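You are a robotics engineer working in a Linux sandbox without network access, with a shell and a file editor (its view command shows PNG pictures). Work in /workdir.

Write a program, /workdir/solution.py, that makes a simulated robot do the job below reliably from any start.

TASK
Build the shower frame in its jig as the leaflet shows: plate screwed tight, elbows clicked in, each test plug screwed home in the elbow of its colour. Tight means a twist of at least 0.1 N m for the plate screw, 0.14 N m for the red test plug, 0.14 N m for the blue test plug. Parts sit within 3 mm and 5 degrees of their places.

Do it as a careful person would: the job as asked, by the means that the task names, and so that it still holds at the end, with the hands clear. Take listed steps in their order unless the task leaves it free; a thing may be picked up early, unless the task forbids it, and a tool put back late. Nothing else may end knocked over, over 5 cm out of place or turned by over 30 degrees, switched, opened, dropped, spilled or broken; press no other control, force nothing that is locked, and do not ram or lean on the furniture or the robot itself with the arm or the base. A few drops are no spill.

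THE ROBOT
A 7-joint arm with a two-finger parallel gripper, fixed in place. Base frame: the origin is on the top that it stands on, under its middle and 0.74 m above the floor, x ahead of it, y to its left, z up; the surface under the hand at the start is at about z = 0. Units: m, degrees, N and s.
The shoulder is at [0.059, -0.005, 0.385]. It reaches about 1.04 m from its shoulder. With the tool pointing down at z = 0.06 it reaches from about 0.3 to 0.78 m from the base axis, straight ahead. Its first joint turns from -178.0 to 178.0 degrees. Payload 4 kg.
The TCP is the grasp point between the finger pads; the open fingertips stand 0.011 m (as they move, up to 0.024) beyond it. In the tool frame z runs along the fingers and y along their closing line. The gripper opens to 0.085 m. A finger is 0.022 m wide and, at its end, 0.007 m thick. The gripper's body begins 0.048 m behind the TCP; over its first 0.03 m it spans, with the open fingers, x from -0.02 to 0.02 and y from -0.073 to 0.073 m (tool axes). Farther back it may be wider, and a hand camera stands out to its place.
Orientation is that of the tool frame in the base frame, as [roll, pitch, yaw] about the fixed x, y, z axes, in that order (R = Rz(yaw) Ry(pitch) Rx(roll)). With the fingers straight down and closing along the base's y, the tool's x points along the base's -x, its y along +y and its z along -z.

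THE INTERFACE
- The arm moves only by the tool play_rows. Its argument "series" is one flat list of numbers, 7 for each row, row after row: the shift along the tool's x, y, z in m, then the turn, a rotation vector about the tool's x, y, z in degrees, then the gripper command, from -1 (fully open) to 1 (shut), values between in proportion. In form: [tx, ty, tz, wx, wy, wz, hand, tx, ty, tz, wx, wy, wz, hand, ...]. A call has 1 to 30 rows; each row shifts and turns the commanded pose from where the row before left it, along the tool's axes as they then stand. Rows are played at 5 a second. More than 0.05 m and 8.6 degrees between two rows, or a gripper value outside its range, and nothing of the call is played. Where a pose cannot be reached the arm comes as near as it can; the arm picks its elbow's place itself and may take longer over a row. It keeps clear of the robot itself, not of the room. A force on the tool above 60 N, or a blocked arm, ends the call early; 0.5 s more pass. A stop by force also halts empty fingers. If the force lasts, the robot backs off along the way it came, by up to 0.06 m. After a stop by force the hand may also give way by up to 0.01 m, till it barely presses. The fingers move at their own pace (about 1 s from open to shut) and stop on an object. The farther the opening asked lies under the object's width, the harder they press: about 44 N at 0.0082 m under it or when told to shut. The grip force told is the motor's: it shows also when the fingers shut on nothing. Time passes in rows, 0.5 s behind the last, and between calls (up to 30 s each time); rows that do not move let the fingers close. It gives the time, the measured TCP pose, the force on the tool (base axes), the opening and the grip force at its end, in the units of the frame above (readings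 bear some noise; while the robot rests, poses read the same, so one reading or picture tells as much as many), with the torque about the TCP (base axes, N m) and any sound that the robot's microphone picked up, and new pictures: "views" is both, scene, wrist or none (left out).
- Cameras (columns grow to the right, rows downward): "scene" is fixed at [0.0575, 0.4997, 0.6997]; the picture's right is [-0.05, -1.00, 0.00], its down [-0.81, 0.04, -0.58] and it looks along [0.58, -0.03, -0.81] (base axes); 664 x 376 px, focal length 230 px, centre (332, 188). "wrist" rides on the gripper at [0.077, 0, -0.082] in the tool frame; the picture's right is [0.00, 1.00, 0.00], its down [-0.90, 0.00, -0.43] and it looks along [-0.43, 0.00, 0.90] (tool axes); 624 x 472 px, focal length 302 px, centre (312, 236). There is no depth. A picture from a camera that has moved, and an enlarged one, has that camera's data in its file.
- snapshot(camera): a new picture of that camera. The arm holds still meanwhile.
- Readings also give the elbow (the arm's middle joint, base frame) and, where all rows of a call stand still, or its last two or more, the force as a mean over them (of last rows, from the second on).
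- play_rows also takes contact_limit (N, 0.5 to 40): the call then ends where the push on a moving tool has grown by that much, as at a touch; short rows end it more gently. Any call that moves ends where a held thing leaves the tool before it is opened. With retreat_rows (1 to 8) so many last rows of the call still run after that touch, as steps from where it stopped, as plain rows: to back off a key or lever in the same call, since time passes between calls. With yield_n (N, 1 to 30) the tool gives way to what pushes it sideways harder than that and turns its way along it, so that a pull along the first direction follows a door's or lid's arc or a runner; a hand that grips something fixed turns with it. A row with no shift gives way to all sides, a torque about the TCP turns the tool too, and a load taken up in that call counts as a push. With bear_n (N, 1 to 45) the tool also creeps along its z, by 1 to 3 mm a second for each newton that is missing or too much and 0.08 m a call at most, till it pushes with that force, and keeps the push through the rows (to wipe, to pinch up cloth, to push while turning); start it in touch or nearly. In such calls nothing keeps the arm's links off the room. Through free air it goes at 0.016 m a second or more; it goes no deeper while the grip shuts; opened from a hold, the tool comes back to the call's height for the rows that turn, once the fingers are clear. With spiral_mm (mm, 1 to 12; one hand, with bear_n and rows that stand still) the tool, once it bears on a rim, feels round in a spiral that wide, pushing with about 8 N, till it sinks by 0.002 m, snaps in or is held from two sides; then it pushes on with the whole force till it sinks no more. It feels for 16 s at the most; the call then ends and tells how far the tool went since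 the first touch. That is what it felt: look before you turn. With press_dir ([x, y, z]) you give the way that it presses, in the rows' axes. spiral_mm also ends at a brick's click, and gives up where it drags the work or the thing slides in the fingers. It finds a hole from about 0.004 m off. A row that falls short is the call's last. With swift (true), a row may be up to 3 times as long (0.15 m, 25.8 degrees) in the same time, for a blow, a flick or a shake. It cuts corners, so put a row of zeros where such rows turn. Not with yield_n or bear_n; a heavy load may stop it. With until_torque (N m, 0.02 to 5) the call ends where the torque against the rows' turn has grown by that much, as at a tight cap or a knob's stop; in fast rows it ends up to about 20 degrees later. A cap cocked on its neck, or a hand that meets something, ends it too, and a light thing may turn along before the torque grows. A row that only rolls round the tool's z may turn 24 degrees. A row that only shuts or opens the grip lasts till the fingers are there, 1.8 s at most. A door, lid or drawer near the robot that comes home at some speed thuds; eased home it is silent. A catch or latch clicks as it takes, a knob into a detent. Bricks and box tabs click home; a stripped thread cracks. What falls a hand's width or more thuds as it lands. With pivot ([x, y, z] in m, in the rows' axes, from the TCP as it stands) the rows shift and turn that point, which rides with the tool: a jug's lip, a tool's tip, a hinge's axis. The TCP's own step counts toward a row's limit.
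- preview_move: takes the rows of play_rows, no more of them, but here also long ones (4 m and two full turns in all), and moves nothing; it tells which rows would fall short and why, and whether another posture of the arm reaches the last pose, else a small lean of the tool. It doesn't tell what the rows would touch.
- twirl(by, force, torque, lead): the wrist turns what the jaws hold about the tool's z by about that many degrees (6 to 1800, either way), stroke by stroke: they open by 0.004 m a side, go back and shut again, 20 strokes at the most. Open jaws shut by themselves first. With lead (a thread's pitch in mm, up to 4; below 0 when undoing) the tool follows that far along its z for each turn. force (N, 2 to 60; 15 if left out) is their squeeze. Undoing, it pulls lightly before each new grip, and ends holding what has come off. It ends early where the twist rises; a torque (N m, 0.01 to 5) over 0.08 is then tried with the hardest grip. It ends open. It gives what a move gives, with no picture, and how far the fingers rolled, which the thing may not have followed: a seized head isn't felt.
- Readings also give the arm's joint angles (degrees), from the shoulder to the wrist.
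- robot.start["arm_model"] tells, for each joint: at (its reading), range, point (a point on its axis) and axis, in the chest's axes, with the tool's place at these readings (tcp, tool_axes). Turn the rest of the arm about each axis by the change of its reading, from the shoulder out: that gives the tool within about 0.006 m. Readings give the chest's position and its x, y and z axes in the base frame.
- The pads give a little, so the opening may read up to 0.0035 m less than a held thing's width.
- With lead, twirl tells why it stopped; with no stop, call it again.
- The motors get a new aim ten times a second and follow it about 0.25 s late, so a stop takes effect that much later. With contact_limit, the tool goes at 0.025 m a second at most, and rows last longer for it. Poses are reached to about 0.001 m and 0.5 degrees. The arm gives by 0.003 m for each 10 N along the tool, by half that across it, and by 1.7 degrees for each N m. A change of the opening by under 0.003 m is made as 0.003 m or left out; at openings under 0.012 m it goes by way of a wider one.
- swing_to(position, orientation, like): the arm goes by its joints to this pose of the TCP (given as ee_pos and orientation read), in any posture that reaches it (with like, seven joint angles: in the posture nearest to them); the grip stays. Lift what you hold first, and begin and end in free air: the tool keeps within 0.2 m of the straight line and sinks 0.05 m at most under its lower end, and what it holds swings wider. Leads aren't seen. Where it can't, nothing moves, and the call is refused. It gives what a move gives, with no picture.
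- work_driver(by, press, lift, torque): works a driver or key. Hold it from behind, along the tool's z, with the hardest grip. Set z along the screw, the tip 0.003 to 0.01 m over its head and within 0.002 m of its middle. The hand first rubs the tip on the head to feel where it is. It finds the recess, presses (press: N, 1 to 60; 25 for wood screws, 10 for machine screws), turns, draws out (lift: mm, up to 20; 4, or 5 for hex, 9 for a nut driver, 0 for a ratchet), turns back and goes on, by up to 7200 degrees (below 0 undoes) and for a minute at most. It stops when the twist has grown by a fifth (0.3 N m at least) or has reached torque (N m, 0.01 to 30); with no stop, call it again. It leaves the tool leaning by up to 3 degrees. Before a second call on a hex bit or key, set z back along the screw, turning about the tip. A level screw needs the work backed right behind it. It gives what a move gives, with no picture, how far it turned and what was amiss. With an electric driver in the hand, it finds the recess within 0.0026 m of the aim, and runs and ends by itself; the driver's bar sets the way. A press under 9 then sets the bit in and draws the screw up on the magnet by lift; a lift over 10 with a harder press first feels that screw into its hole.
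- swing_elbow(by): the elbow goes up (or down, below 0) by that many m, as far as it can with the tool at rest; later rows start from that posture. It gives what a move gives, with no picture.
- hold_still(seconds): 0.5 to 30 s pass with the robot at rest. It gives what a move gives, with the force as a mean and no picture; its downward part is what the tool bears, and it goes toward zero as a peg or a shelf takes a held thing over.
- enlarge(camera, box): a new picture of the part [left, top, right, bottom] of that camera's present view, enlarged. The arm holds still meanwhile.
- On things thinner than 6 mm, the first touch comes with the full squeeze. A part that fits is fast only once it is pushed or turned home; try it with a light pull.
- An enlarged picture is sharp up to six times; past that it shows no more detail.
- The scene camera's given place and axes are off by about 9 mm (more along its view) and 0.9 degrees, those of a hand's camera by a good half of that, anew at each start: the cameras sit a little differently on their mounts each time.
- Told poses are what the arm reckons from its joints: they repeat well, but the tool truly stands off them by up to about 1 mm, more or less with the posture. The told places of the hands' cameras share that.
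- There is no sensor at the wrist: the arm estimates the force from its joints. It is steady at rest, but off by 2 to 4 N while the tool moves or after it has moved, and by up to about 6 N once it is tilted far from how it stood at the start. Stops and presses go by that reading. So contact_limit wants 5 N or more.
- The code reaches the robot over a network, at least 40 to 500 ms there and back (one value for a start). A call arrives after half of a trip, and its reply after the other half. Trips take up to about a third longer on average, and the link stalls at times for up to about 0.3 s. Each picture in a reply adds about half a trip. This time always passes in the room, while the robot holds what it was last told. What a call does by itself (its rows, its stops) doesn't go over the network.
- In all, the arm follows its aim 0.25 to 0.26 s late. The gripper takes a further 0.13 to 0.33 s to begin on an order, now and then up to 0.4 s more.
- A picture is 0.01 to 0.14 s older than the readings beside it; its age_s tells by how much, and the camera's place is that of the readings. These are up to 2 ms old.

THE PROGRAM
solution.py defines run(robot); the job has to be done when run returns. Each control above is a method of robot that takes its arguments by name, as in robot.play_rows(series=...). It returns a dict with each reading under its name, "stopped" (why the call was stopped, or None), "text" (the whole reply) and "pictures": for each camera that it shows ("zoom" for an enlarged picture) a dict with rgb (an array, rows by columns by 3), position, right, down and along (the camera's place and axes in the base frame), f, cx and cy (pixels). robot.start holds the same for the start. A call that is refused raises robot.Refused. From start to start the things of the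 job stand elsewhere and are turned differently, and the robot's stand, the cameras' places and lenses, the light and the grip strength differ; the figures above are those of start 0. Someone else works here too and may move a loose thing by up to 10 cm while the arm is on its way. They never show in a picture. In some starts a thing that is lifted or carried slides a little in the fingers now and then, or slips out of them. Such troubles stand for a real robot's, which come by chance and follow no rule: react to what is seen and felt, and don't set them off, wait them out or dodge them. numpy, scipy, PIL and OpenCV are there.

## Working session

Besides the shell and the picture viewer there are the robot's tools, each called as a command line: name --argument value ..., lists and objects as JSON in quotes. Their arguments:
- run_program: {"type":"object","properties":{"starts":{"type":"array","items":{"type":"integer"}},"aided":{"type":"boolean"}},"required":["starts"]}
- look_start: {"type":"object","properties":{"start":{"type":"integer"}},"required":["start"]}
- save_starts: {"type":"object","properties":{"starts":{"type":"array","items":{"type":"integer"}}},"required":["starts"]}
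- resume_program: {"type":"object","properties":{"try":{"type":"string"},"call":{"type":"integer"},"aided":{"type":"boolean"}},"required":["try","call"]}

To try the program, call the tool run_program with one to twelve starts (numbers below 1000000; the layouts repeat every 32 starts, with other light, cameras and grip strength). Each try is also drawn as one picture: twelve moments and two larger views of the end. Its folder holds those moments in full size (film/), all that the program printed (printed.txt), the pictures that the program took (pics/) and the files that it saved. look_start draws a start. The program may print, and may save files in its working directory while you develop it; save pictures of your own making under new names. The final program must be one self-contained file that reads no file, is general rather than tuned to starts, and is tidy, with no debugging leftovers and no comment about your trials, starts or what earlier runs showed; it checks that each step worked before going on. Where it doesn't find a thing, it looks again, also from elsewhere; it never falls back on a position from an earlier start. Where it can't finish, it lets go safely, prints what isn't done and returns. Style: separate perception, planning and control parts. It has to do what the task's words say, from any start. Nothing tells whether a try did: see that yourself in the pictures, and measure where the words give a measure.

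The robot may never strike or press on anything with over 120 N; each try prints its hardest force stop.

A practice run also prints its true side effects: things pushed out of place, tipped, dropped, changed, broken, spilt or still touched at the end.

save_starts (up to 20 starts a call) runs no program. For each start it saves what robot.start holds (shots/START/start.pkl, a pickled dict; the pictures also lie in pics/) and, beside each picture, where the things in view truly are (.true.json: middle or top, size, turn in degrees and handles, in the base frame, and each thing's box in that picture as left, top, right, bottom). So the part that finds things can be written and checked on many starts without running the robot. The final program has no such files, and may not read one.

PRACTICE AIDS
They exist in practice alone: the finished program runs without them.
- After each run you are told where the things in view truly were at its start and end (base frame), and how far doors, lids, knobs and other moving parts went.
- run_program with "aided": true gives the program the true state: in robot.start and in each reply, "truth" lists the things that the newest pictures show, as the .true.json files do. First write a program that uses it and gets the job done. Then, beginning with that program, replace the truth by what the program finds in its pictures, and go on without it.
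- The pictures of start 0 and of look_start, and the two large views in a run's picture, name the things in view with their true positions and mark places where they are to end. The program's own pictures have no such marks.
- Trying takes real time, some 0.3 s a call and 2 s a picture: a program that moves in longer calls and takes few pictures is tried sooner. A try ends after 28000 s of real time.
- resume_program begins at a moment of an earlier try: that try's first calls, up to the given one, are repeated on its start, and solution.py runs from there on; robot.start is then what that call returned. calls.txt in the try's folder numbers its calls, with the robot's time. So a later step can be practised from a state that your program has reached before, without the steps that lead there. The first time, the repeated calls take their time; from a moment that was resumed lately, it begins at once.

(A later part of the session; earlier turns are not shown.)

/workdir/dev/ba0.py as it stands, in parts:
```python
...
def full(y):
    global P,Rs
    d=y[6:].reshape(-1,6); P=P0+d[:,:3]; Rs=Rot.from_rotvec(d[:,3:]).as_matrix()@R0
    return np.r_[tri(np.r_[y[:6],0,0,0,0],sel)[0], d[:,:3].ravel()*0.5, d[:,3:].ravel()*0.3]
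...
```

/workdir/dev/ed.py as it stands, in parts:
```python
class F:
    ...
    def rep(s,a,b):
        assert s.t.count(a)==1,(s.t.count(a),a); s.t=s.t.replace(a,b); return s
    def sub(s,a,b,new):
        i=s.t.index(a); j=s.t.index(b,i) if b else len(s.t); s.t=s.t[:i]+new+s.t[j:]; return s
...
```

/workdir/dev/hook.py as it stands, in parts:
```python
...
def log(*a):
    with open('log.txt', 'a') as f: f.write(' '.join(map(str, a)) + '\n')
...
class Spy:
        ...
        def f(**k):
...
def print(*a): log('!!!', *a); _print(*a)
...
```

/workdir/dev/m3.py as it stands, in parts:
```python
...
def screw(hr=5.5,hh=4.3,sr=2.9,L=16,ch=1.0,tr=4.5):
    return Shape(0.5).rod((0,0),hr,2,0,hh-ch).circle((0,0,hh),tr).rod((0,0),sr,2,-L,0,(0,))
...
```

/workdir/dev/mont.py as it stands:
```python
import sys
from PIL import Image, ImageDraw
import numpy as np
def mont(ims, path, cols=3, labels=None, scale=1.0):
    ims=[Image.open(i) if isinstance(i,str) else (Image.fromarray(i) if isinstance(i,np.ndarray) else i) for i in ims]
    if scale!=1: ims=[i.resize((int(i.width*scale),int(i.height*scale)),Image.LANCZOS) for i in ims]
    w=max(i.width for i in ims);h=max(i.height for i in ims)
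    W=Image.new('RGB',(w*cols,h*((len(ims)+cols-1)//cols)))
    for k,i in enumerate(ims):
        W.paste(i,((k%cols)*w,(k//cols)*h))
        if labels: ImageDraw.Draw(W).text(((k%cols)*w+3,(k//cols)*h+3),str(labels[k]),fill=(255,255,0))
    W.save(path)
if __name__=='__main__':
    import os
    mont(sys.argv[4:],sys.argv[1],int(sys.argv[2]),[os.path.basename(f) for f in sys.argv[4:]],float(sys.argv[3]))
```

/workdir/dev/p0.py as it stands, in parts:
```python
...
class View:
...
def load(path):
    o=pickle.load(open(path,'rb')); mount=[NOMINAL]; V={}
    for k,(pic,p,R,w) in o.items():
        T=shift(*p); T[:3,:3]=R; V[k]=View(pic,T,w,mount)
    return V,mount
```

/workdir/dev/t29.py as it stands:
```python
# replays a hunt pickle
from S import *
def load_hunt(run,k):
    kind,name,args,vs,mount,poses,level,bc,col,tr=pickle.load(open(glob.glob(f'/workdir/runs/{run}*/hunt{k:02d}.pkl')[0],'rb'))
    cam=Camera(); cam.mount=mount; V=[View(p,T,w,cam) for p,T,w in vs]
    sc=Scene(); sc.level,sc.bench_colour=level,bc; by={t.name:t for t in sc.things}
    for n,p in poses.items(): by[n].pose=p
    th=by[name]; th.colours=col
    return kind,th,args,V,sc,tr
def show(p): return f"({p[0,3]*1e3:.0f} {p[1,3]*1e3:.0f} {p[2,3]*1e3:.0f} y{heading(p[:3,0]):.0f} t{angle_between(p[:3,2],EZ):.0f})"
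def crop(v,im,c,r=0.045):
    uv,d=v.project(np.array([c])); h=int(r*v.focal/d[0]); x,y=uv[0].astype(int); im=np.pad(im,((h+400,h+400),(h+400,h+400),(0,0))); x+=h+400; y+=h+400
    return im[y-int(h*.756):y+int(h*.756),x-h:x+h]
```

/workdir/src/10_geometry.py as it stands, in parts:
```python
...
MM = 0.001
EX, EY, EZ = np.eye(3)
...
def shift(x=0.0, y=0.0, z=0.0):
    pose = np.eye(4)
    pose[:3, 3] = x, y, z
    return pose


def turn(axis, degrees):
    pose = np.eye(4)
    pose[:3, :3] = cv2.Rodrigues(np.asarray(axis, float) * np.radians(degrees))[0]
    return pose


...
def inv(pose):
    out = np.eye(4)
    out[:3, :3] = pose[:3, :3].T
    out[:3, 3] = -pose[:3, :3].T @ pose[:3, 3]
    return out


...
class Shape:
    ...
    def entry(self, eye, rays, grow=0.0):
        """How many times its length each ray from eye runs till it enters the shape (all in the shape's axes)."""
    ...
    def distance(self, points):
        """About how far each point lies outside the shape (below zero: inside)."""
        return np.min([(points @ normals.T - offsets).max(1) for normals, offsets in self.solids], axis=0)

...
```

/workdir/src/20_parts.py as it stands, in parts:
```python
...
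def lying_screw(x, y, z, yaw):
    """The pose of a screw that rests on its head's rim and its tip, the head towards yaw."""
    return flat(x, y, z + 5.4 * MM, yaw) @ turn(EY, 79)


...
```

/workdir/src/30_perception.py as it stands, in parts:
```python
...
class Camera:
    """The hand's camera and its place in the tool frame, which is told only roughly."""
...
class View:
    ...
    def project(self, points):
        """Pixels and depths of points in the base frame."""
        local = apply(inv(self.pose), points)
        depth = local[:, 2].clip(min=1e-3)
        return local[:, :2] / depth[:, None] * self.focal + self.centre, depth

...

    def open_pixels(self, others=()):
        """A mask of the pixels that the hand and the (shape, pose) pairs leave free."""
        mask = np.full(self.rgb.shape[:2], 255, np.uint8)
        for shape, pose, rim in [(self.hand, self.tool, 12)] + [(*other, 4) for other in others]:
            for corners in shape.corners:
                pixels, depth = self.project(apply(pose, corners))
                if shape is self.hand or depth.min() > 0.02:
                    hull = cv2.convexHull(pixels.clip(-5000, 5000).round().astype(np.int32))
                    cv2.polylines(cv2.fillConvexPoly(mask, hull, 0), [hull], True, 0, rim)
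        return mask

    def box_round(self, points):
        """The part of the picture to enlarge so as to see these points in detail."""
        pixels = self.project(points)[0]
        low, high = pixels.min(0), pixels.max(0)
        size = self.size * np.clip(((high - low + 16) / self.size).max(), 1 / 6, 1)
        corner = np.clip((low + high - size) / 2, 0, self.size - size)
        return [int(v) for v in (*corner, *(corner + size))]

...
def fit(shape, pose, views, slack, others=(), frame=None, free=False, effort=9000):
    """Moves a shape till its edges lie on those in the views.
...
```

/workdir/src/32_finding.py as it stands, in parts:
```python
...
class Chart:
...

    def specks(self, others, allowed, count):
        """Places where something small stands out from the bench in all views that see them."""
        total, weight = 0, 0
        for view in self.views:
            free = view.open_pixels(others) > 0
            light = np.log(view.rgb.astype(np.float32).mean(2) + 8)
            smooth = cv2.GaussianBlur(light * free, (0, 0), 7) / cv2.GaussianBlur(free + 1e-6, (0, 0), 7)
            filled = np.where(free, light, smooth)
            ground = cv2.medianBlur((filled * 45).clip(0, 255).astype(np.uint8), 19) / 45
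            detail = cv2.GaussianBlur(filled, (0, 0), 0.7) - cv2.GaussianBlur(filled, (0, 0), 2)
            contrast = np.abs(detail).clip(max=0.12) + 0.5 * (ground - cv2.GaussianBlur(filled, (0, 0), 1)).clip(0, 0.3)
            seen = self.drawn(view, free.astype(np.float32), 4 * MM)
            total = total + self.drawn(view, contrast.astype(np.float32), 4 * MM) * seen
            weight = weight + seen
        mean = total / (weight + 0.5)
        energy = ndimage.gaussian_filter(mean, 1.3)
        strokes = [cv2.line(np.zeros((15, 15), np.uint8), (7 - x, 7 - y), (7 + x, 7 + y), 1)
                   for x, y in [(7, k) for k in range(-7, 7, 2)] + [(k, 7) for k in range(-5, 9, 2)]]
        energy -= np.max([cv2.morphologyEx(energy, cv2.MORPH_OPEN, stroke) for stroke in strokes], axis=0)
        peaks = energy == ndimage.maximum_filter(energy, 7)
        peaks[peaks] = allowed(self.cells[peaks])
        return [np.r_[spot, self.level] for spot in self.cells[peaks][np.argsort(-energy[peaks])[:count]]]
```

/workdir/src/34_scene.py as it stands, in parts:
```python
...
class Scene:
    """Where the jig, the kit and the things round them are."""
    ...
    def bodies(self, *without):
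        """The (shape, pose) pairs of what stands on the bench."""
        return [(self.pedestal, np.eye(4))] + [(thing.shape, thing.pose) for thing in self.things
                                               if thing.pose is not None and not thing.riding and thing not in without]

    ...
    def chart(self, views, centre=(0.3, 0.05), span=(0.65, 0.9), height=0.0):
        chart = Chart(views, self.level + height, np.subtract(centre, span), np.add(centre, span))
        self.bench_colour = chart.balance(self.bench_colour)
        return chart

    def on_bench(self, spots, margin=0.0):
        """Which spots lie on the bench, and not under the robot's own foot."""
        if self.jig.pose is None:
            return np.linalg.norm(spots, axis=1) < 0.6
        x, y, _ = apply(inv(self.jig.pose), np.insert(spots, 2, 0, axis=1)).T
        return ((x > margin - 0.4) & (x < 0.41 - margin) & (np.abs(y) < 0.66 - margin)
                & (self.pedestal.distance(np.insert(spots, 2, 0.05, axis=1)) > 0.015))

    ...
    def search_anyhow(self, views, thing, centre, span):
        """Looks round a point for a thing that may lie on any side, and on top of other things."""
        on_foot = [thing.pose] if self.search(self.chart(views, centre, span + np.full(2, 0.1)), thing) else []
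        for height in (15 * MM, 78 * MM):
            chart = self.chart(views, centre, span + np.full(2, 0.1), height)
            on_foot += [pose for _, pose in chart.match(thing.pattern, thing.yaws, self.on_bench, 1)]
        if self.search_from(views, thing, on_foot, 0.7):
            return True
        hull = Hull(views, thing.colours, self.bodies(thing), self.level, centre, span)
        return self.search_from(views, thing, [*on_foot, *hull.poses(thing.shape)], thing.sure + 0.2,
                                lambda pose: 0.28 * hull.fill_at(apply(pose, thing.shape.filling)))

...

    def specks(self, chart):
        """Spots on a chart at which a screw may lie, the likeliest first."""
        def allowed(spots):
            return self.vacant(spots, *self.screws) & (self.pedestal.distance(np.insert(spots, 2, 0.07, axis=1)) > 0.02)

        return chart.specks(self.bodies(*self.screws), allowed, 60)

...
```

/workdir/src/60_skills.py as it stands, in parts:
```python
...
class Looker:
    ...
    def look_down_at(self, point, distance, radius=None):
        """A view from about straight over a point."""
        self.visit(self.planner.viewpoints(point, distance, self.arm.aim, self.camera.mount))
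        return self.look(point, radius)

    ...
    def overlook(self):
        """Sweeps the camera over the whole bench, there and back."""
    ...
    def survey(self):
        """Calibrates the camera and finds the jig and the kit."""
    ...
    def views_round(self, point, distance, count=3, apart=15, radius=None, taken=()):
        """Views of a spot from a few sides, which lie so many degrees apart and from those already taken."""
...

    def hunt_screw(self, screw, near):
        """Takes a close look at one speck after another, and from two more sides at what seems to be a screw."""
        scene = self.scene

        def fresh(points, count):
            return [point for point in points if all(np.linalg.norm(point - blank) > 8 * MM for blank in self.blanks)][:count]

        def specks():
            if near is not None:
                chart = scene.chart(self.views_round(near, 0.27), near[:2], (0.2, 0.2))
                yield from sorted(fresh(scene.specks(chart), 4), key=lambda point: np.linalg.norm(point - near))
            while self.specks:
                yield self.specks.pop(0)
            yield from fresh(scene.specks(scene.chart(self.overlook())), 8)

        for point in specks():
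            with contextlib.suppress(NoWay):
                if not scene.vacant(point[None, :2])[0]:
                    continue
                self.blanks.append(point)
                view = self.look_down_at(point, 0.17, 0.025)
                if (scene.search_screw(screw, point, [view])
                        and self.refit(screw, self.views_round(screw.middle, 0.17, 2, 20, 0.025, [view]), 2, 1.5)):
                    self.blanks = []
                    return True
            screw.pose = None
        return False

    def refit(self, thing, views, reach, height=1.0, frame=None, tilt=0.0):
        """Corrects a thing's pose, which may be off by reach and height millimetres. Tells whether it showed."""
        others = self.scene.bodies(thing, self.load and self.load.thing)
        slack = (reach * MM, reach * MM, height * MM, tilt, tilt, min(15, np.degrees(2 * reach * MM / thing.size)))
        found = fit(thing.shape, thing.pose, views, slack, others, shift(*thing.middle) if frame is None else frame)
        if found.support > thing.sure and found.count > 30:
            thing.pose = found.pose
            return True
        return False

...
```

```bash
cd /workdir; cat src/42_grasps.py src/20_parts.py
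```

```text
Load = collections.namedtuple("Load", "thing hold width")


class Grasp(collections.namedtuple("Grasp", "tool width spares cost rough askew", defaults=[False, np.eye(4)])):
    """The tool's pose in a thing's axes. The hand may come askew to that; closing then tips the thing into line."""

    def on(self, thing):
        return thing.pose @ self.tool @ self.askew


def pinches(spots, width, leans=(0,), spares=(10, 6, 3.5)):
    """Grasps in a thing's axes that close across it. A spot is (x, y, z of the fingertips, yaw, cost)."""
    grasps = []
    for (x, y, z, yaw, cost), flip, lean in itertools.product(spots, (0, 180), leans):
        sine = np.sin(np.radians(lean))
        tips = flat(x * MM, y * MM, z * MM, yaw + flip) @ shift(-9 * MM * sine, 0, 8 * MM * abs(sine))
        tool = tips @ turn(EY, lean) @ tool_down((0, 0, fingertip(width * MM)), 0)
        grasps.append(Grasp(tool, width * MM, [spare * MM for spare in spares], cost + abs(lean) / 25))
    return grasps


def or_askew(grasps):
    """The grasps, and the same with the hand tipped sideways, away from something that stands close by."""
    def tipped(grasp, degrees):
        tips = shift(z=fingertip(grasp.width) - 6 * MM)
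        return grasp._replace(askew=tips @ turn(EX, degrees) @ inv(tips), cost=grasp.cost + abs(degrees) / 4,
                              spares=[grasp.spares[-1] + abs(degrees) / 8 * MM])

    return grasps + [tipped(grasp, degrees) for grasp in grasps for degrees in (7, -7, 13, -13)]


LEANS = (0, 12, -12, 24, -24, 36, -36)


def stud_grasps():
    return or_askew(pinches([(0, 0, 38, 0, 0), (0, 0, 46, 0, 0.7)], 38, LEANS))


def noggin_grasps():
    return or_askew(pinches([(0, 0, 7, 0, 0), (0, 0, 18, 0, 0.7), (20, 0, 7, 0, 1), (-20, 0, 7, 0, 1)], 45, LEANS))


def plate_grasps():
    across = pinches([(0, 0, 4, 0, 0), (15, 0, 4, 0, 0.5), (-15, 0, 4, 0, 0.5)], 52, LEANS, (8, 4, 2.5))
    flanges = pinches([(0, 24.9, 5, 0, 1), (0, -24.9, 5, 0, 1.3)], 2.2, LEANS, (8, 6))
    return across + flanges


def slanted_screw_grasps():
    """The pads' lower corners take a lying screw's head, so that the shank stands out well before the tips."""
    grasps, depth = [], 3 * MM
    for slant, cost in ((50, 0), (46, 0.4), (42, 1)):
        sine, cosine = np.sin(np.radians(slant)), np.cos(np.radians(slant))
        aside = 11 * MM + (depth * cosine - 5.6 * MM) / sine
        tool = (shift(z=1.7 * MM) @ turn(EY, slant - 79) @ tool_down((0, 0, 0), 180)
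                @ shift(aside, 0, depth - fingertip(11 * MM)))
        grasps.append(Grasp(tool, 11 * MM, (5 * MM, 3 * MM), cost))
    return grasps


def upright_screw_grasps(yaws):
    return pinches([(0, 0, -2.7, yaw, 0) for yaw in yaws], 11, spares=(4, 3))


def lying_screw_grasps():
    """From above: across the head, or else roughly, closing in any direction on whatever comes between the pads."""
    grasps = pinches([(x, 0, -5.4, 0, abs(x - 1.5) / 10) for x in (1.5, -5, 8)], 11, (0, 15, -15, 30, -30), (5, 3, 2))
    for yaw, aside in itertools.product(range(15, 180, 15), (0, -3, 3, -6, 6, -9, 9)):
        sine, cosine = np.sin(np.radians(yaw)), np.cos(np.radians(yaw))
        outline = np.array([(4, 4), (4, -4), (0, 5.4), (0, -5.4), (-16, 2.5), (-16, -2.5)]) @ (-sine, cosine)
        along, across = np.mean([outline.min(), outline.max()]), aside - 4 * cosine
        spot = across * cosine - along * sine, across * sine + along * cosine, -5.4, yaw, 1.5 + (aside / 8) ** 2
        grasps += [grasp._replace(rough=True) for grasp in pinches([spot], np.ptp(outline), (0, 20, -20), (4, 2))]
    return [grasp._replace(tool=turn(EY, -79) @ grasp.tool) for grasp in grasps]


def elbow_grasps():
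    return pinches([(90, 0, 4, 0, 0), (72, 0, 4, 0, 0.5), (50, 0, 4, 0, 1)], 15, LEANS)


def plug_grasps():
    return pinches([(0, 0, 18, 0, 0)], 9.6, LEANS) + pinches([(0, 0, 13, 90, 0.3)], 33.4, LEANS, (7, 4))


def all_round(centre, axis, width, depths, cost=0.0):
    """Grasps that close along an axis through a centre, from all sides, the fingertips at depths beyond it."""
    across = shift(*np.multiply(centre, MM)) @ inv(stood_on(np.array(axis, float))) @ turn(EX, 90)
    return [Grasp(frame @ turn(EY, side) @ shift(z=depth * MM - fingertip(width * MM)), width * MM,
                  (8 * MM, 4 * MM), cost + (depths[0] - depth) / 12) for side in range(0, 360, 15) for depth in depths
            for frame in (across, across @ turn(EX, 180))]


@functools.cache
def tumbled_grasps(name):
    """Grasps for a part that may lie on any side."""
    def round_part(centre, axis, width, depths, cost=0.0):
        return [grasp for angle in range(0, 180, 20)
                for grasp in all_round(centre, turn(axis, angle)[:3, :3] @ EY, width, depths, cost)]

    if "stud" in name:
        return (all_round((0, 0, 31), EY, 38, (4, -6, -16)) + all_round((0, 0, 31.5), EZ, 63, (8, 0, -7))
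                + [grasp for y in (0, -8, 8) for grasp in all_round((0, y, 55), EX, 74, (-2, -5), 0.5)])
    if "noggin" in name:
        return ([grasp for x in (0, -25, 25, -70, 70) for axis, width in ((EY, 45), (EZ, 32))
                 for grasp in all_round((x, 0, 16), axis, width, (6, -1, -7), abs(x) / 25)]
                + [grasp for x, y in itertools.product((-162.2, 162.2), (0, -11, 11))
                   for grasp in all_round((x, y, 8), EX, 15.6, (6, 2, -2), 2)])
    if "plate" in name:
        return all_round((0, 0, 10), EY, 52, (6, 0)) + [
            grasp for y in (-24.9, 24.9)
            for grasp in all_round((0, y, 11), EY, 2.2, (6, 2), 0.5) + all_round((0, y, 9.5), EZ, 19, (12, 6), 1)]
    if "elbow" in name:
        return ([grasp for x in (90, 60, 120) for grasp in round_part((x, 0, 14), EX, 15, (8, 4), abs(x - 90) / 40)]
                + round_part((0, 0, 30), EZ, 27.6, (6, 0), 1.5))
    return (all_round((0, 0, 28), EY, 9.6, (8, 2, -4)) + all_round((0, 0, 27), EX, 33.4, (8, 2))
            + round_part((0, 0, 14.4), EZ, 32, (8, 3), 0.5) + round_part((0, 0, -1), EZ, 20.6, (6, 2), 1.5)
            + all_round((0, 0, 18.5), EZ, 37, (8, 2, -2), 1))


# =============================================================================
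# The kit: shapes in millimetres, each standing on z = 0, and where they belong
# =============================================================================

SIDES = (-1, 1)
COLOURS = ("red", "blue")


def jig_shape():
    shape = Shape(4).box((-128, 128), (-182, 182), (0, 15))
    for stud, s in itertools.product((-135, 135), SIDES):
        stop = [(0, 15), (0, 29), (3, 33), (16, 33), (16, 15)]
        shape.prism([(stud + s * (19.8 + a), z) for a, z in stop], 0, -30, 30)
        shape.prism([(s * (110.8 + a), z) for a, z in stop], 1, stud - 19, stud + 19)
    return shape


def stand_shape():
    """The block with two holes, in which a screw can be stood upright."""
    shape = Shape(2).box((-40, 40), (-18, 18), (0, 15))
    return shape.circle((-22, 0, 15), 3.5, spacing=0.7).circle((22, 0, 15), 3.5, spacing=0.7)


def stud_shape():
    housing = [(24.5, 63), (23, 61.4), (23, 47), (-23, 47), (-23, 61.4), (-24.5, 63)]
    outline = [(-110, 0), (110, 0), (110, 63), *[(at + x, z) for at in (60, -60) for x, z in housing], (-110, 63)]
    shape = Shape().prism(outline, 1, -19, 19, solid=False).box((-110, 110), (-19, 19), (0, 47), False)
    for x in ((-110, -84), (-36, 36), (84, 110)):
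        shape.box(x, (-19, 19), (0, 63), False)
    return shape


def noggin_shape():
    notch = [(19.4, 0), (19.4, 16), (-19.4, 16), (-19.4, 0)]
    outline = [(-170, 32), (170, 32), (170, 0), *[(at + x, z) for at in (135, -135) for x, z in notch], (-170, 0)]
    shape = Shape().prism(outline, 1, -22.5, 22.5, solid=False).box((-170, 170), (-22.5, 22.5), (16, 32), False)
    for x in ((-170, -154.4), (-115.6, 115.6), (154.4, 170)):
        shape.box(x, (-22.5, 22.5), (0, 32), False)
    return shape


def with_inserts(shape):
    for x, radius in itertools.product((-25, 25), (3.3, 6.05)):
        shape.circle((x, 0, 32), radius, spacing=1)
    return shape


def with_clips(shape):
    shape.spacing = 2
    jaw = [(13, 32), (13, 57), (11, 57), (8, 52.7), (8, 41)]
    for at in (-75, 75):
        outline = [(at + x, z) for x, z in jaw] + [(at - x, z) for x, z in jaw[::-1]]
        shape.prism(outline, 1, -8, 8, solid=False).box((at - 13, at + 13), (-8, 8), (32, 41), False)
        for s in SIDES:
            shape.prism([(at + s * x, z) for x, z in jaw[:4] + [(8, 32)]], 1, -8, 8, edges=False)
    return shape


def plate_shape():
    """The blue ring lies towards +x, the long flange towards +y."""
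    shape = Shape(2.5).box((-103.7, 103.7), (-26, 26), (0, 3))
    return shape.box((-103.7, 103.7), (23.8, 26), (3, 19)).box((-45.3, 45.3), (-26, -23.8), (3, 19))


def with_rings(shape):
    for s in SIDES:
        shape.circle((s * 25, 0, 3), 3.95, spacing=0.8)
        for radius in (18.75, 22):
            shape.circle((s * 75, 0, 7), radius, spacing=2)
    return shape


def screw_shape():
    """The head sits on z = 0 and the shank hangs below it."""
    shape = Shape(0.4).rod((0, 0), 5.42, 2, 0, 2.9).rod((0, 0), 2.85, 2, -15.2, 0, ())
    return shape.circle((0, 0, 4.15), 4.3).circle((0, 0, -16), 2.2)


def lying_screw(x, y, z, yaw):
    """The pose of a screw that rests on its head's rim and its tip, the head towards yaw."""
    return flat(x, y, z + 5.4 * MM, yaw) @ turn(EY, 79)


def bore_shape():
    """The mouth of a threaded insert."""
    return Shape(0.4).circle((0, 0, 0), 3.3)


def elbow_shape():
    """The socket stands on the origin and the tail runs along +x."""
    shape = Shape(2).rod((0, 0), 18, 2, 0, 4).rod((0, 0), 13.8, 2, 4, 40, (1,)).circle((0, 0, 40), 11)
    shape.rod((0, 14), 9.1, 0, 14, 32, (1,)).rod((0, 14), 7.5, 0, 32, 150, ()).rod((0, 14), 14, 0, 150, 180)
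    return shape.circle((50, 0, 14), 7.55, 0).circle((85, 0, 14), 7.55, 0)


def plug_shape():
    """The wing runs along x."""
    shape = Shape(1.2).rod((0, 0), 10.3, 2, 0, 12.3, (0,)).rod((0, 0), 16, 2, 12.3, 16.5)
    return shape.box((-16.7, 16.7), (-4.8, 4.8), (16.5, 37))


def leaflet_shape():
    """The leaflet leans back along +x from its foot at the origin."""
    shape = Shape(8).loop([(0, -210, 1), (0, 210, 1), (190, 210, 265), (190, -210, 265)])
    return shape.prism([(0, 0), (195, 0), (195, 267), (188, 267), (0, 3)], 1, -210, 210, edges=False)


def driver_shape():
    """The handle lies round the origin and the shaft runs along +x."""
    shape = Shape().rod((0, 15), 3, 0, 54, 150, ()).rod((0, 15), 15, 0, -35, 5, (), solid=False)
    return shape.box((-54, 54), (-18, 18), (0, 33), False)


def room_shape():
    """The limits of the work area, behind the jig and to its right."""
    shape = Shape().box((450, 2000), (-2000, 2000), (-1000, 2000), False)
    return shape.box((-2000, 2000), (-2000, -720), (-1000, 2000), False)


def pedestal_shape():
    """The robot's own foot, base plate, column and mast."""
    shape = Shape().box((-120, 124), (-133, 220), (72, 104), False).rod((25, 0), 85, 2, 0, 72, ())
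    return shape.rod((60, 0), 52, 2, 104, 440, ()).rod((-40, 175), 45, 2, 104, 900, ())


def fingertip(opening):
    """How far the fingertips stand beyond the TCP at an opening."""
    return MM * float(np.interp(opening / MM, (0, 11, 30, 50, 60, 70, 78, 85),
                                (24.3, 24.2, 23.3, 20.8, 18.8, 16.2, 13.6, 11)))


@functools.lru_cache(maxsize=64)
def hand_shape(opening, whole=False):
    """The fingers in the tool frame, or the whole hand with its cameras and the wrist."""
    half, tip = opening / MM / 2, fingertip(opening) / MM
    shape = Shape().box((-20, 20), (-38, 38), (-80, -48 if whole else -60), False)
    for s in SIDES:
        shape.box((-11, 11), sorted((s * half, s * (half + 7))), (tip - 38, tip), False)
        for rib in ([(6, 3.5), (11.3, 6), (13.2, 14), (13.2, 46), (6, 46)], [(6, 17), (12, 17), (28, 46), (6, 46)]):
            shape.prism([(s * (half + y), tip - z) for y, z in rib], 0, -8, 8, edges=False)
        links = [(half + 1, tip - 48), (half + 3, tip - 38), (half + 14, tip - 38), (half + 32, tip - 48),
                 (min(half + 58, 73), -75), (8, -80)]
        shape.prism([(s * y, z) for y, z in links], 0, -20, 20, edges=False)
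    if whole:
        shape.rod((0, 0), 39, 2, -125, -76, ()).rod((0, 0), 47, 2, -350, -125, ())
        shape.box((55, 99), (-18, 18), (-115, -66), False).box((28, 74), (-48, 48), (-178, -113), False)
        shape.box((-68, -30), (-22, 22), (-117, -62), False)
    return shape


def pad_edges(opening):
    """The crisp edges of the two finger pads in the tool frame."""
    shape, half, tip = Shape(0.8), opening / MM / 2, fingertip(opening) / MM
    for s in SIDES:
        shape.line((-11, s * half, tip - 30), (-11, s * half, tip - 6))
        shape.line((-5, s * half, tip), (5, s * half, tip))
        shape.line((11, s * (half + 1.52), tip - 35), (11, s * (half + 1.52), tip - 6))
        shape.line((11, s * (half + 6.53), tip - 33), (11, s * (half + 6.53), tip - 6))
        shape.line((11, s * (half + 2.5), tip - 37.5), (11, s * (half + 6), tip - 37.5), 0.3)
    return shape
```

```bash
cd /workdir; grep -h -A400 'screw has left' runs/0[2-5]*/log.txt | grep -o 'plate screw \[[^;]*;' | awk '{print $NF, $(NF-2)}' | sort | uniq -c | sort -rn | head -20; grep -c 'screw has left' runs/0[2-5]*/log.txt | grep -v ':0' | tr '\n' ' '; echo; cat dev/inject.py; cat dev/drill.py; cat dev/SL
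```

```text
     17 t0; 0.076]
     15 t79; 0.004]
     14 t0; 0.081]
      9 t0; 0.075]
      6 t0; 0.077]
runs/039_start139/log.txt:1 runs/039_start141/log.txt:1 runs/039_start143/log.txt:2 runs/049_start167/log.txt:1 runs/049_start172/log.txt:1 runs/050_start172/log.txt:2 
# ---- development only: lets go of a few parts on their way, to exercise the recovery
_hop = Looker.hop; PLAN = {}
def hop(s, joints):
    if not PLAN:
        rng = np.random.default_rng(int(np.asarray(s.first_picture['rgb'], np.int64).sum()))
        parts = [t for t in s.scene.things if t not in (s.scene.jig, s.scene.leaflet, s.scene.stand, s.scene.driver)]
        PLAN.update({parts[i].name: (rng.uniform(0, 1), rng.normal(0, 1, 3) * (14, 14, 5)) for i in rng.permutation(len(parts))[:DROPS]}, done=None)
        log('PLAN', list(PLAN))
    if s.load and PLAN.get(s.load.thing.name):
        share, tilt = PLAN[s.load.thing.name]; PLAN[s.load.thing.name] = None; arm = s.arm
        _hop(s, arm.joints + share * (joints - arm.joints))
        goal = shift(z=0.015) @ arm.aim @ twist([0, 0, 0, *np.radians(tilt)])
        if s.planner.is_free([goal, goal], 0.005, arm.opening, s.load): arm.move(goal, 0.02)
        print('DROP', s.load.thing.name, arm.pose[:3, 3], tilt.round()); arm.grip(min(0.085, arm.opening + 0.012)); arm.grip(0)
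        return False
    return _hop(s, joints)
Looker.hop = hop
DROPS = 3
# ---- development only: lets go of parts, well tilted, on their way; the screws and the tightening are left out
_hop = Looker.hop; PLAN = {}
def hop(s, joints):
    if not PLAN:
        rng = np.random.default_rng(int(np.asarray(s.first_picture['rgb'], np.int64).sum())); sc = s.scene
        pick = lambda ts: ts[rng.integers(len(ts))]
        parts = {pick(sc.studs): 42, pick(list(sc.elbows.values())): 35, sc.plugs['red']: 25, sc.plugs['blue']: 10, pick([sc.plate, sc.clip_noggin, sc.drilled_noggin]): 5}
        PLAN.update({t.name: (rng.uniform(0, 1), rng.normal(0, 1, 3) * (5, 10, 5) + (pick((-a, a)), 0, 0)) for t, a in parts.items()}, done=None)
        log('PLAN', list(PLAN))
    if s.load and PLAN.get(s.load.thing.name):
        share, tilt = PLAN[s.load.thing.name]; PLAN[s.load.thing.name] = None; arm = s.arm
        _hop(s, arm.joints + share * (joints - arm.joints))
        for goal in [shift(z=z) @ arm.aim @ twist([0, 0, 0, *np.radians(tilt * k)]) for z in (0.005, 0.02) for k in (1, -1)]:
            if s.planner.is_free(sampled([arm.aim, goal]), 0.005, arm.opening, s.load): arm.move(goal, 0.02); break
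        else: tilt = tilt * 0
        print('DROP', s.load.thing.name, arm.pose[:3, 3], tilt.round()); arm.grip(min(0.085, arm.opening + 0.03)); arm.grip(0)
        return False
    return _hop(s, joints)
Looker.hop = hop
_steps = Builder.steps
Builder.steps = lambda s: [(n, f if i not in (6, 7, 8, 9, 11, 12, 16, 18, 19) else (lambda: None)) for i, (n, f) in enumerate(_steps(s))]
#!/bin/bash
# SL run : what came before each natural slip
for d in /workdir/runs/$1*; do python3 - $d <<'P'
import sys,re
L=open(sys.argv[1]+'/log.txt').read().split('\n')
for i,l in enumerate(L):
    if 'has left the fingers' in l and not any('DROP' in m for m in L[i-4:i]):
        calls=[m for m in L[max(0,i-40):i] if m.startswith('  #') and ' w' in m][-6:]
        print(sys.argv[1][-3:],l[4:].split(': ')[-1][4:-21],'|',' | '.join(re.sub(r'  #(\d+) (\w)\S+ (\d+) .*? t[\d.]+ \[(.*?)\] \[(.*?)\].* w(\S+) .*',lambda m:f"{m[2]}{m[3]} z{float(m[4].split(',')[2]):.0f} w{m[6]}",c) for c in calls), calls[-1][calls[-1].find(' ez')+7:][:60])
P
done
```

```bash
cd /workdir; sed -n '95,244p' src/10_geometry.py; cat dev/t43.py | head -40
```

```text
def tool_down(position, yaw):
    """Fingers straight down, the camera's side of the hand towards the heading yaw."""
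    return flat(*position, yaw) @ turn(EX, 180)


def stood_on(up):
    """The least turn that brings a direction to point straight up."""
    axis = np.cross(up, EZ)
    return turn(unit(axis) if np.linalg.norm(axis) > 1e-6 else EX, angle_between(up, EZ))


def way_out(tool):
    """The steepest direction in which open fingers can leave what lies between them."""
    return unit(EZ - tool[:3, 1] * tool[2, 1])


class Shape:
    """A rigid thing, given in millimetres: edges that show in pictures and convex solids."""

    def __init__(self, spacing=3.0):
        self.spacing = spacing
        self.points, self.tangents = np.zeros((0, 3)), np.zeros((0, 3))
        self.rods, self.solids, self.corners = [], [], []

    def line(self, a, b, spacing=None):
        a, b = np.array(a, float), np.array(b, float)
        count = max(1, round(np.linalg.norm(b - a) / (spacing or self.spacing)))
        share = (np.arange(count)[:, None] + 0.5) / count
        return self._edges(a + share * (b - a), np.tile(unit(b - a), (count, 1)))

    def loop(self, corners, spacing=None):
        for a, b in zip(corners, np.roll(corners, -1, axis=0)):
            self.line(a, b, spacing)
        return self

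    def circle(self, centre, radius, axis=2, spacing=None):
        count = max(12, int(2 * np.pi * radius / (spacing or self.spacing)))
        out = self._ring(count, axis)
        return self._edges(np.array(centre) + radius * out, np.cross(np.eye(3)[axis], out))

    def prism(self, outline, axis, low, high, edges=True, solid=True):
        """An outline in the two other axes, drawn out along the given one."""
        ends = [np.insert(np.array(outline, float), axis, end, axis=1) for end in (low, high)]
        if edges:
            self.loop(ends[0]).loop(ends[1])
            for a, b in zip(*ends):
                self.line(a, b)
        if solid:
            normals = unit(np.cross(np.roll(ends[0], -1, axis=0) - ends[0], np.eye(3)[axis]))
            normals *= np.sign(np.sum(normals * (ends[0] - ends[0].mean(0)), axis=1))[:, None]
            offsets = np.r_[np.sum(normals * ends[0], axis=1), high, -low]
            self.solids.append((np.vstack([normals, np.eye(3)[axis], -np.eye(3)[axis]]), offsets * MM))
            self.corners.append(np.vstack(ends) * MM)
        return self

    def box(self, x, y, z, edges=True):
        outline = [(x[0], y[0]), (x[1], y[0]), (x[1], y[1]), (x[0], y[1])]
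        return self.prism(outline, 2, min(z), max(z), edges)

    def rod(self, centre, radius, axis, low, high, rims=(0, 1), solid=True):
        """A cylinder along an axis, round the centre given in the two other axes."""
        ends = [np.insert(np.array(centre, float), axis, end) for end in (low, high)]
        for i in rims:
            self.circle(ends[i], radius, axis)
        count = max(1, round((high - low) / self.spacing))
        share = (np.arange(count)[:, None] + 0.5) / count
        self.rods.append(((ends[0] + share * (ends[1] - ends[0])) * MM, np.eye(3)[axis], radius * MM))
        if solid:
            outline = np.delete(self._ring(12, axis), axis, axis=1) * radius + centre
            self.prism(outline, axis, low, high, edges=False)
        return self

    def outline_from(self, eye):
        """Edge points and their tangents, with the flanks of the cylinders as seen from eye."""
        points, tangents = [self.points], [self.tangents]
        for spine, axis, radius in self.rods:
            to_eye = eye - spine[0]
            to_eye = to_eye - axis * (to_eye @ axis)
            near = radius / max(np.linalg.norm(to_eye), 1e-9)
            if near < 0.8:
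                for side in (-1, 1):
                    out = near * unit(to_eye) + side * np.sqrt(1 - near ** 2) * np.cross(axis, unit(to_eye))
                    points.append(spine + radius * out)
                    tangents.append(np.tile(axis, (len(spine), 1)))
        return np.vstack(points), np.vstack(tangents)

    def entry(self, eye, rays, grow=0.0):
        """How many times its length each ray from eye runs till it enters the shape (all in the shape's axes)."""
        nearest = np.full(len(rays), np.inf)
        for normals, offsets in self.solids:
            rate = rays @ normals.T
            rate[np.abs(rate) < 1e-12] = 1e-12
            share = (offsets + grow - normals @ eye) / rate
            enter, leave = np.where(rate < 0, share, 0).max(1), np.where(rate > 0, share, np.inf).min(1)
            nearest = np.where(enter < leave, np.minimum(nearest, enter), nearest)
        return nearest

    def hides(self, eye, points, grow=-0.25 * MM):
        """Which points lie behind or in the shape as seen from eye."""
        return self.entry(eye, points - eye, grow) < 1

    def distance(self, points):
        """About how far each point lies outside the shape (below zero: inside)."""
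        return np.min([(points @ normals.T - offsets).max(1) for normals, offsets in self.solids], axis=0)

    def bounds(self):
        corners = np.vstack(self.corners)
        return corners.min(0), corners.max(0)

    def probes(self):
        """Points along the edges of the solids, with which to feel for collisions."""
        points = []
        for corners in self.corners:
            ends = corners.reshape(2, -1, 3)
            partners = np.vstack([np.roll(ends, 1, axis=1).reshape(-1, 3), ends[1]])
            for a, b in zip(np.vstack([corners, ends[0]]), partners):
                length = np.linalg.norm(b - a)
                points.append(np.linspace(a, b, 2 + int(length / max(8 * MM, length / 25))))
        return np.unique(np.vstack(points).round(5), axis=0)

    def filling(self):
        """A few hundred points spread evenly through the shape."""
        points = np.random.default_rng(0).uniform(*self.bounds, (20000, 3))
        return points[self.distance(points) < -0.6 * MM][:300]

    def faces(self):
        """The outward normals of the convex hull, each divided by its face's distance from the middle of mass."""
        planes = ConvexHull(np.vstack(self.corners) - self.filling.mean(0)).equations
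        return planes[:, :3] / -planes[:, 3:]

    def toppled(self, ups):
        """The directions of the shape that end upward when it is let go on a level top with the given ones upward."""
        for _ in range(8):
            ups = -unit(self.faces[(ups @ self.faces.T).argmin(-1)])
        return ups

    def _edges(self, points, tangents):
        self.points = np.vstack([self.points, points * MM])
        self.tangents = np.vstack([self.tangents, tangents])
        return self

    @staticmethod
    def _ring(count, axis):
        angles = np.arange(count) * 2 * np.pi / count
        return np.insert(np.c_[np.cos(angles), np.sin(angles)], axis, 0, axis=1)
from t29 import *
import os
seen={}
files=[f for f in sorted(glob.glob('/workdir/runs/04[5-9]*/hunt*.pkl')+glob.glob('/workdir/runs/05*/hunt*.pkl'))]
part,of=int(sys.argv[1]),int(sys.argv[2]); n=0
for f in files:
    run=f.split('/')[3]; k=int(f[-6:-4]); d=pickle.load(open(f,'rb'))
    if d[0]=='guess' or not any(w in d[1] for w in sys.argv[3:]): continue
    T=[t for t in d[-1] if t['name'].replace(' tail','')==d[1] or 'stud' in t['name'] and 'stud' in d[1]]
    if not T: continue
    T=min(T,key=lambda t:np.hypot(*(np.array(t['centre'][:2])-d[2][0]))); key=(run,d[1],tuple(np.round(T['centre'],2)))
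    if np.hypot(*(np.array(T['centre'][:2])-d[2][0]))>0.15 or key in seen: continue
    seen[key]=1; n+=1
    if n%of!=part: continue
    kind,th,args,V,sc,tr=load_hunt(run,k); t0=time.process_time(); th.pose=None
    ok=sc.search_anyhow(V,th,*args); e=ok and np.linalg.norm(th.middle-T['centre'])*1e3; et=ok and abs(angle_between(th.pose[:3,2],EZ)-T['tilt'])
    good=ok and e<9 and et<8 and ('plate' not in th.name or abs(wrap(heading(th.pose[:3,0])-T['yaw']))<10 or T['tilt']>60)
    print('ok ' if good else 'BAD' if ok else 'no ',run[-3:],k,th.name,T['centre'],f"y{T['yaw']:.0f} t{T['tilt']}",'' if good or not ok else show(th.pose)+f' e{e:.0f}',f'cpu{time.process_time()-t0:.0f}',flush=True)
```

```bash
cd /workdir; cat dev/t44.py | head -30; cat dev/t29.py | head -40; cat dev/S.py | head -20; cat dev/ed.py; ls runs/*/survey.pkl | wc -l; cp -r src /tmp/src_before_ledges
```

```text
from S import *
for d in sorted(glob.glob('/workdir/runs/04[5-8]*/survey.pkl'))[int(sys.argv[1])::2]:
    d=d[:-11]; V,z=survey_of(d); sc=Scene(); sc.level=z; ch=sc.chart(V); sc.search(ch,sc.jig); ok=sc.search(ch,sc.plate)
    f=ok and fit(sc.plate.shape,sc.plate.pose,V,np.zeros(6),sc.bodies(sc.plate))
    print(d[-3:],ok and (round(f.merit,2),round(fit(sc.plate.marks,f.pose,V,np.zeros(6),sc.bodies(sc.plate)).support,2),round(sc.merit(sc.plate,f,V),2)),end='; ',flush=True)
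# replays a hunt pickle
from S import *
def load_hunt(run,k):
    kind,name,args,vs,mount,poses,level,bc,col,tr=pickle.load(open(glob.glob(f'/workdir/runs/{run}*/hunt{k:02d}.pkl')[0],'rb'))
    cam=Camera(); cam.mount=mount; V=[View(p,T,w,cam) for p,T,w in vs]
    sc=Scene(); sc.level,sc.bench_colour=level,bc; by={t.name:t for t in sc.things}
    for n,p in poses.items(): by[n].pose=p
    th=by[name]; th.colours=col
    return kind,th,args,V,sc,tr
def show(p): return f"({p[0,3]*1e3:.0f} {p[1,3]*1e3:.0f} {p[2,3]*1e3:.0f} y{heading(p[:3,0]):.0f} t{angle_between(p[:3,2],EZ):.0f})"
def crop(v,im,c,r=0.045):
    uv,d=v.project(np.array([c])); h=int(r*v.focal/d[0]); x,y=uv[0].astype(int); im=np.pad(im,((h+400,h+400),(h+400,h+400),(0,0))); x+=h+400; y+=h+400
    return im[y-int(h*.756):y+int(h*.756),x-h:x+h]
import glob,pickle,time,sys,json
exec(''.join(open(f).read() for f in sorted(glob.glob('/workdir/src/*.py'))))
from mont import mont
np.set_printoptions(suppress=True,linewidth=170,precision=2)
def survey_of(path,cache={}):
    import os
    cam=Camera(); V=[View(p,T,w,cam) for p,T,w in pickle.load(open(path+'/survey.pkl','rb'))]
    if os.path.exists(path+'/cal.pkl'): cam.mount,z=pickle.load(open(path+'/cal.pkl','rb'))
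    else: z=cam.calibrate(V); pickle.dump((cam.mount,z),open(path+'/cal.pkl','wb'))
    return V,z
def overlay(v,items,others=(),free=False):
    im=np.ascontiguousarray(v.rgb.copy())
    for sh,pose in items:
        eye=apply(inv(pose),v.pose[:3,3]); P,T=sh.outline_from(eye); P=apply(pose,P[~sh.hides(eye,P)])
        uv=v.project(P)[0]; ok=v.shows(P,others) if not free else np.all((uv>3)&(uv<v.size-4),1)
        for p in uv[ok]: im[int(round(p[1])),int(round(p[0]))]=(0,255,0); im[int(round(p[1])),int(round(p[0]))+1]=(0,255,0)
    return im
def truth(n):
    T=[]
    for c in ('scene','wrist'):
class F:
    def __init__(s,p): s.p='/workdir/'+p; s.t=open(s.p).read()
    def rep(s,a,b):
        assert s.t.count(a)==1,(s.t.count(a),a); s.t=s.t.replace(a,b); return s
    def sub(s,a,b,new):
        i=s.t.index(a); j=s.t.index(b,i) if b else len(s.t); s.t=s.t[:i]+new+s.t[j:]; return s
    def __enter__(s): return s
    def __exit__(s,*a):
        if a[0] is None: open(s.p,'w').write(s.t)
64
```

```bash
cd /workdir/dev; cat > _e.py <<'E'
from ed import F
with F('src/30_perception.py') as f:
    f.sub('    def open_pixels(self', '    def box_round', '''    def open_pixels(self, others=(), floor=-np.inf):
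        """A mask of the pixels left free by the hand, and by the (shape, pose) pairs where they rise over a floor."""
        mask = np.full(self.rgb.shape[:2], 255, np.uint8)
        for shape, pose, rim in [(self.hand, self.tool, 12)] + [(*other, 4) for other in others]:
            for corners in (apply(pose, corners) for corners in shape.corners):
                pixels, depth = self.project(corners)
                if shape is self.hand or depth.min() > 0.02 and corners[:, 2].max() > floor:
                    hull = cv2.convexHull(pixels.clip(-5000, 5000).round().astype(np.int32))
                    cv2.polylines(cv2.fillConvexPoly(mask, hull, 0), [hull], True, 0, rim)
        return mask

''')
with F('src/32_finding.py') as f:
    f.rep('''    def specks(self, others, allowed, count):
        """Places where something small stands out from the bench in all views that see them."""''',
'''    def specks(self, others):
        """Places where something small stands out from the ground in all views that see them, the plainest first."""''')
    f.rep('view.open_pixels(others) > 0', 'view.open_pixels(others, self.level + 5 * MM) > 0')
    f.sub('        peaks = energy == ', None, '''        peaks = (energy == ndimage.maximum_filter(energy, 7)) & (energy > 0)
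        return np.insert(self.cells[peaks][np.argsort(-energy[peaks])], 2, self.level, axis=1)
''')
with F('src/34_scene.py') as f:
    f.sub('    def specks(self, chart):', None, '''    def bears(self, points):
        """Which points lie on the bench or on top of a known thing, with room for a screw."""
        def away(rise):
            return np.min([shape.distance(apply(inv(pose), points + rise * EZ)) for shape, pose in self.bodies()], axis=0)

        return (self.on_bench(points[:, :2], 0, 0.02) & (away(6 * MM) > 0)
                & ((points[:, 2] < self.level + 2 * MM) | (away(-2 * MM) < 0)))

    def specks(self, chart):
        """Spots on a chart at which a screw may lie, the likeliest first."""
        points = chart.specks(self.bodies())
        return list(points[self.bears(points)])

    def search_screw(self, screw, point, views):
        """Looks near a point for a screw that lies there, or stands in a hole or on its head."""
        others, over = self.bodies(screw), point + 6 * MM * EZ
        drops = [shape.entry(apply(inv(pose), over), -pose[2:3, :3])[0] for shape, pose in others]
        point = over - EZ * min(*drops, over[2] - self.level)
        starts = [(lying_screw(*point, yaw) @ shift(z=5 * MM), (0, 0, 0, 11)) for yaw in range(0, 360, 20)]
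        starts += [(shift(*point) @ pose, (2 * MM, 0, 0, 0)) for pose in (shift(z=7 * MM), shift(z=4 * MM) @ turn(EY, 180))]
        found = max((fit(screw.shape, pose, views, (9 * MM, 9 * MM, *slack), others, shift(*point)) for pose, slack in starts),
                    key=lambda found: found.merit)
        screw.pose = found.pose if found.merit > screw.sure else None
        return screw.pose is not None
''')
E
python _e.py; grep -n 'on_bench(' ../src/*.py
```

```text
../src/34_scene.py:66:    def on_bench(self, spots, margin=0.0):
../src/34_scene.py:76:        vacant = self.on_bench(spots, margin)
../src/34_scene.py:109:        cells = hull.likeliest(thing.shape, lambda cells: self.on_bench(cells[:, :2]))
../src/34_scene.py:148:        return (self.on_bench(points[:, :2], 0, 0.02) & (away(6 * MM) > 0)
../src/40_planning.py:372:            if (cost < limit and self.scene.on_bench(apply(way[-1], inside)[:, :2], 0.02).all()
```

```bash
cd /workdir/dev; cat > _e.py <<'E'
from ed import F
with F('src/34_scene.py') as f:
    f.rep('''        return (self.on_bench(points[:, :2], 0, 0.02) & (away(6 * MM) > 0)
                & ((points[:, 2] < self.level + 2 * MM) | (away(-2 * MM) < 0)))
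''','''        return (self.on_bench(points[:, :2]) & (self.pedestal.distance(points * (1, 1, 0) + 0.07 * EZ) > 0.02)
                & (away(6 * MM) > 0) & ((points[:, 2] < self.level + 2 * MM) | (away(-2 * MM) < 0)))
''')
    f.sub('        found = max((fit(screw.shape, pose, views, (9', None, '''        fits = [fit(screw.shape, pose, views, (9 * MM, 9 * MM, *slack), others, shift(*point)) for pose, slack in starts]
        fits = [found for found in fits if found.merit > screw.sure
                and all(shape.distance(apply(inv(pose) @ found.pose, [2 * MM * EZ]))[0] > 0 for shape, pose in others)]
        screw.pose = max(fits, key=lambda found: found.merit).pose if fits else None
        return screw.pose is not None
''')
with F('src/60_skills.py') as f:
    f.sub('    def hunt_screw(self', '    def refit(self', '''    def hunt_screw(self, screw, near):
        """Takes a close look at one speck after another, and from two more sides at what seems to be a screw."""
        scene = self.scene

        def fresh(views, counts, *area):
            points = []
            for height, count in zip(LEDGES, counts):
                specks = scene.specks(scene.chart(views, *area, height=height))
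                points += [point for point in specks if all(np.linalg.norm(point - blank) > 8 * MM for blank in self.blanks)][:count]
            return points

        def specks():
            if near is not None:
                points = fresh(self.views_round(near, 0.27), (4, 3, 2), near[:2], (0.2, 0.2))
                yield from sorted(points, key=lambda point: np.linalg.norm((point - near)[:2]))
            while self.specks:
                yield self.specks.pop(0)
            yield from fresh(self.overlook(), (8, 3, 2))

        for point in specks():
            with contextlib.suppress(NoWay):
                if not scene.bears(point[None])[0]:
                    continue
                self.blanks.append(point)
                view = self.look_down_at(point, 0.17, 0.025)
                if (scene.search_screw(screw, point, [view])
                        and self.refit(screw, self.views_round(screw.middle, 0.17, 2, 20, 0.025, [view]), 2, 1.5, tilt=8)):
                    self.blanks = []
                    return True
            screw.pose = None
        return False

''')
with F('src/20_parts.py') as f:
    f.rep('COLOURS = ("red", "blue")\n', 'COLOURS = ("red", "blue")\nLEDGES = (0, 15 * MM, 78 * MM)  # heights of the bench, the jig\'s board and the frame\'s top\n')
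with F('src/34_scene.py') as f:
    f.rep('for height in (15 * MM, 78 * MM):', 'for height in LEDGES[1:]:')
E
python _e.py
cat > t45.py <<'E'
# specks on the stand, from the pictures of 050_start172
from S import *
from PIL import Image
st=pickle.load(open('/workdir/runs/050_start172/state99.pkl','rb'))
sc=Scene(); sc.__dict__.update(st['scene']); by={t.name:t for t in sc.things}
for n,p,ip in st['things']: by[n].pose=p
by['second plate screw'].pose=None
cam=Camera(); cam.mount=st['mount']
print(json.load(open('/workdir/runs/050_start172/pics/487_wrist.json')))
E
OMP_NUM_THREADS=1 python t45.py
```

```text
{'position': [0.5068, -0.1064, 0.2554], 'right': [-0.899, -0.4379, -0.0037], 'down': [-0.3964, 0.81, 0.4321], 'along': [-0.1861, 0.3899, -0.9018], 'f': 301.7, 'cx': 312.0, 'cy': 236.0, 'age_s': 0.032}
```

```bash
cd /workdir/dev; cat > t45.py <<'E'
# specks on the stand, from the pictures of 050_start172
from S import *
from PIL import Image
st=pickle.load(open('/workdir/runs/050_start172/state99.pkl','rb'))
sc=Scene(); sc.__dict__.update(st['scene']); by={t.name:t for t in sc.things}
for n,p,ip in st['things']: by[n].pose=p
by['second plate screw'].pose=None
cam=Camera(); cam.mount=st['mount']
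def view(name):
    j=json.load(open(name+'.json')); T=np.eye(4); T[:3,0],T[:3,1],T[:3,2],T[:3,3]=j['right'],j['down'],j['along'],j['position']
    j['rgb']=np.array(Image.open(name+'.png').convert('RGB'))
    return View(j,T@inv(Camera().mount),0.085,cam)
P='/workdir/runs/050_start172/pics/'
W=sorted(f[:-4] for f in glob.glob(P+'*_wrist.png')); print(sc.stand.pose[:3,3])
for ns,area in (((487,489,491),((0.474,-0.029),(0.2,0.2))),((601,603,606),((0.474,-0.029),(0.2,0.2))),(range(545,569),())):
    V=[view(f) for f in W if int(f[-9:-6]) in ns]
    for h in LEDGES:
        t=time.time(); s=sc.specks(sc.chart(V,*area,height=h)); print(len(V),h,len(s),[tuple(np.round(p[:2]*1e3).astype(int).tolist()) for p in s[:6]],f'{time.time()-t:.1f}s')
E
OMP_NUM_THREADS=1 python t45.py
```

```text
[ 0.48 -0.06 -0.  ]
3 0 111 [(361, -229), (502, -31), (541, 92), (541, 74), (613, -229), (538, -133)] 0.1s
3 0.015 33 [(484, -37), (484, -82), (481, -100), (409, -7), (409, 131), (463, -79)] 0.1s
3 0.078 19 [(358, 41), (358, 119), (343, 5), (346, 155), (337, -13), (334, -46)] 0.1s
3 0 101 [(361, -229), (502, -31), (502, -91), (538, -139), (541, 71), (613, -229)] 0.1s
3 0.015 31 [(484, -79), (484, -37), (481, -100), (550, 137), (409, -4), (463, -76)] 0.1s
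3 0.078 26 [(358, 41), (343, -25), (355, -31), (358, 11), (355, 119), (349, 158)] 0.1s
12 0 934 [(370, -244), (358, -298), (355, -226), (214, -256), (292, -421), (256, -238)] 0.5s
12 0.015 76 [(451, -409), (481, -37), (256, -97), (481, -82), (340, -100), (424, -415)] 0.5s
12 0.078 31 [(358, 41), (358, 119), (370, 125), (355, 161), (370, 5), (358, 11)] 0.5s
```

```bash
cd /workdir/dev; cat > t46.py <<'E'
# ranks of the true screws among the survey's specks
from S import *
import re
for d in sorted(glob.glob('/workdir/runs/0[34][89]*/survey.pkl'))[int(sys.argv[1])::2]:
    d=d[:-11]; L=open(d+'/log.txt').read()
    T=[np.array(m.split(),float)[:2]/1e3 for m in re.findall(r'hunt \w+ plate screw False.*?\n found .*? middle \[(.*?)\]',L,re.S)]
    if not T: continue
    st=pickle.load(open(d+'/state01.pkl','rb')); sc=Scene(); sc.__dict__.update(st['scene']); by={t.name:t for t in sc.things}
    for n,p,ip in st['things']: by[n].pose=p
    cam=Camera(); cam.mount=st['mount']; V=[View(p,t,w,cam) for p,t,w in pickle.load(open(d+'/survey.pkl','rb'))]
    new=sc.specks(sc.chart(V))
    rank=lambda S,t: next((i for i,p in enumerate(S) if np.linalg.norm(p[:2]-t)<0.012),-1)
    print(d[-3:],[rank(st['specks'],t) for t in T],[rank(new,t) for t in T],end='; ',flush=True)
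E
(OMP_NUM_THREADS=1 python t46.py 0 & OMP_NUM_THREADS=1 python t46.py 1 > /tmp/o1; wait; cat /tmp/o1)
```

```text
167 [0, -1] [6, 650]; 169 [0, 1] [3, 6]; 171 [0, -1] [2, 797]; 173 [0, 1] [2, 3]; 175 [0, 1] [2, 4]; 168 [0, 7] [4, 23]; 170 [0, 1] [6, 8]; 172 [0, 1] [2, 3]; 174 [0, 2] [1, 7]; 176 [0, 1] [2, 7]; 
```

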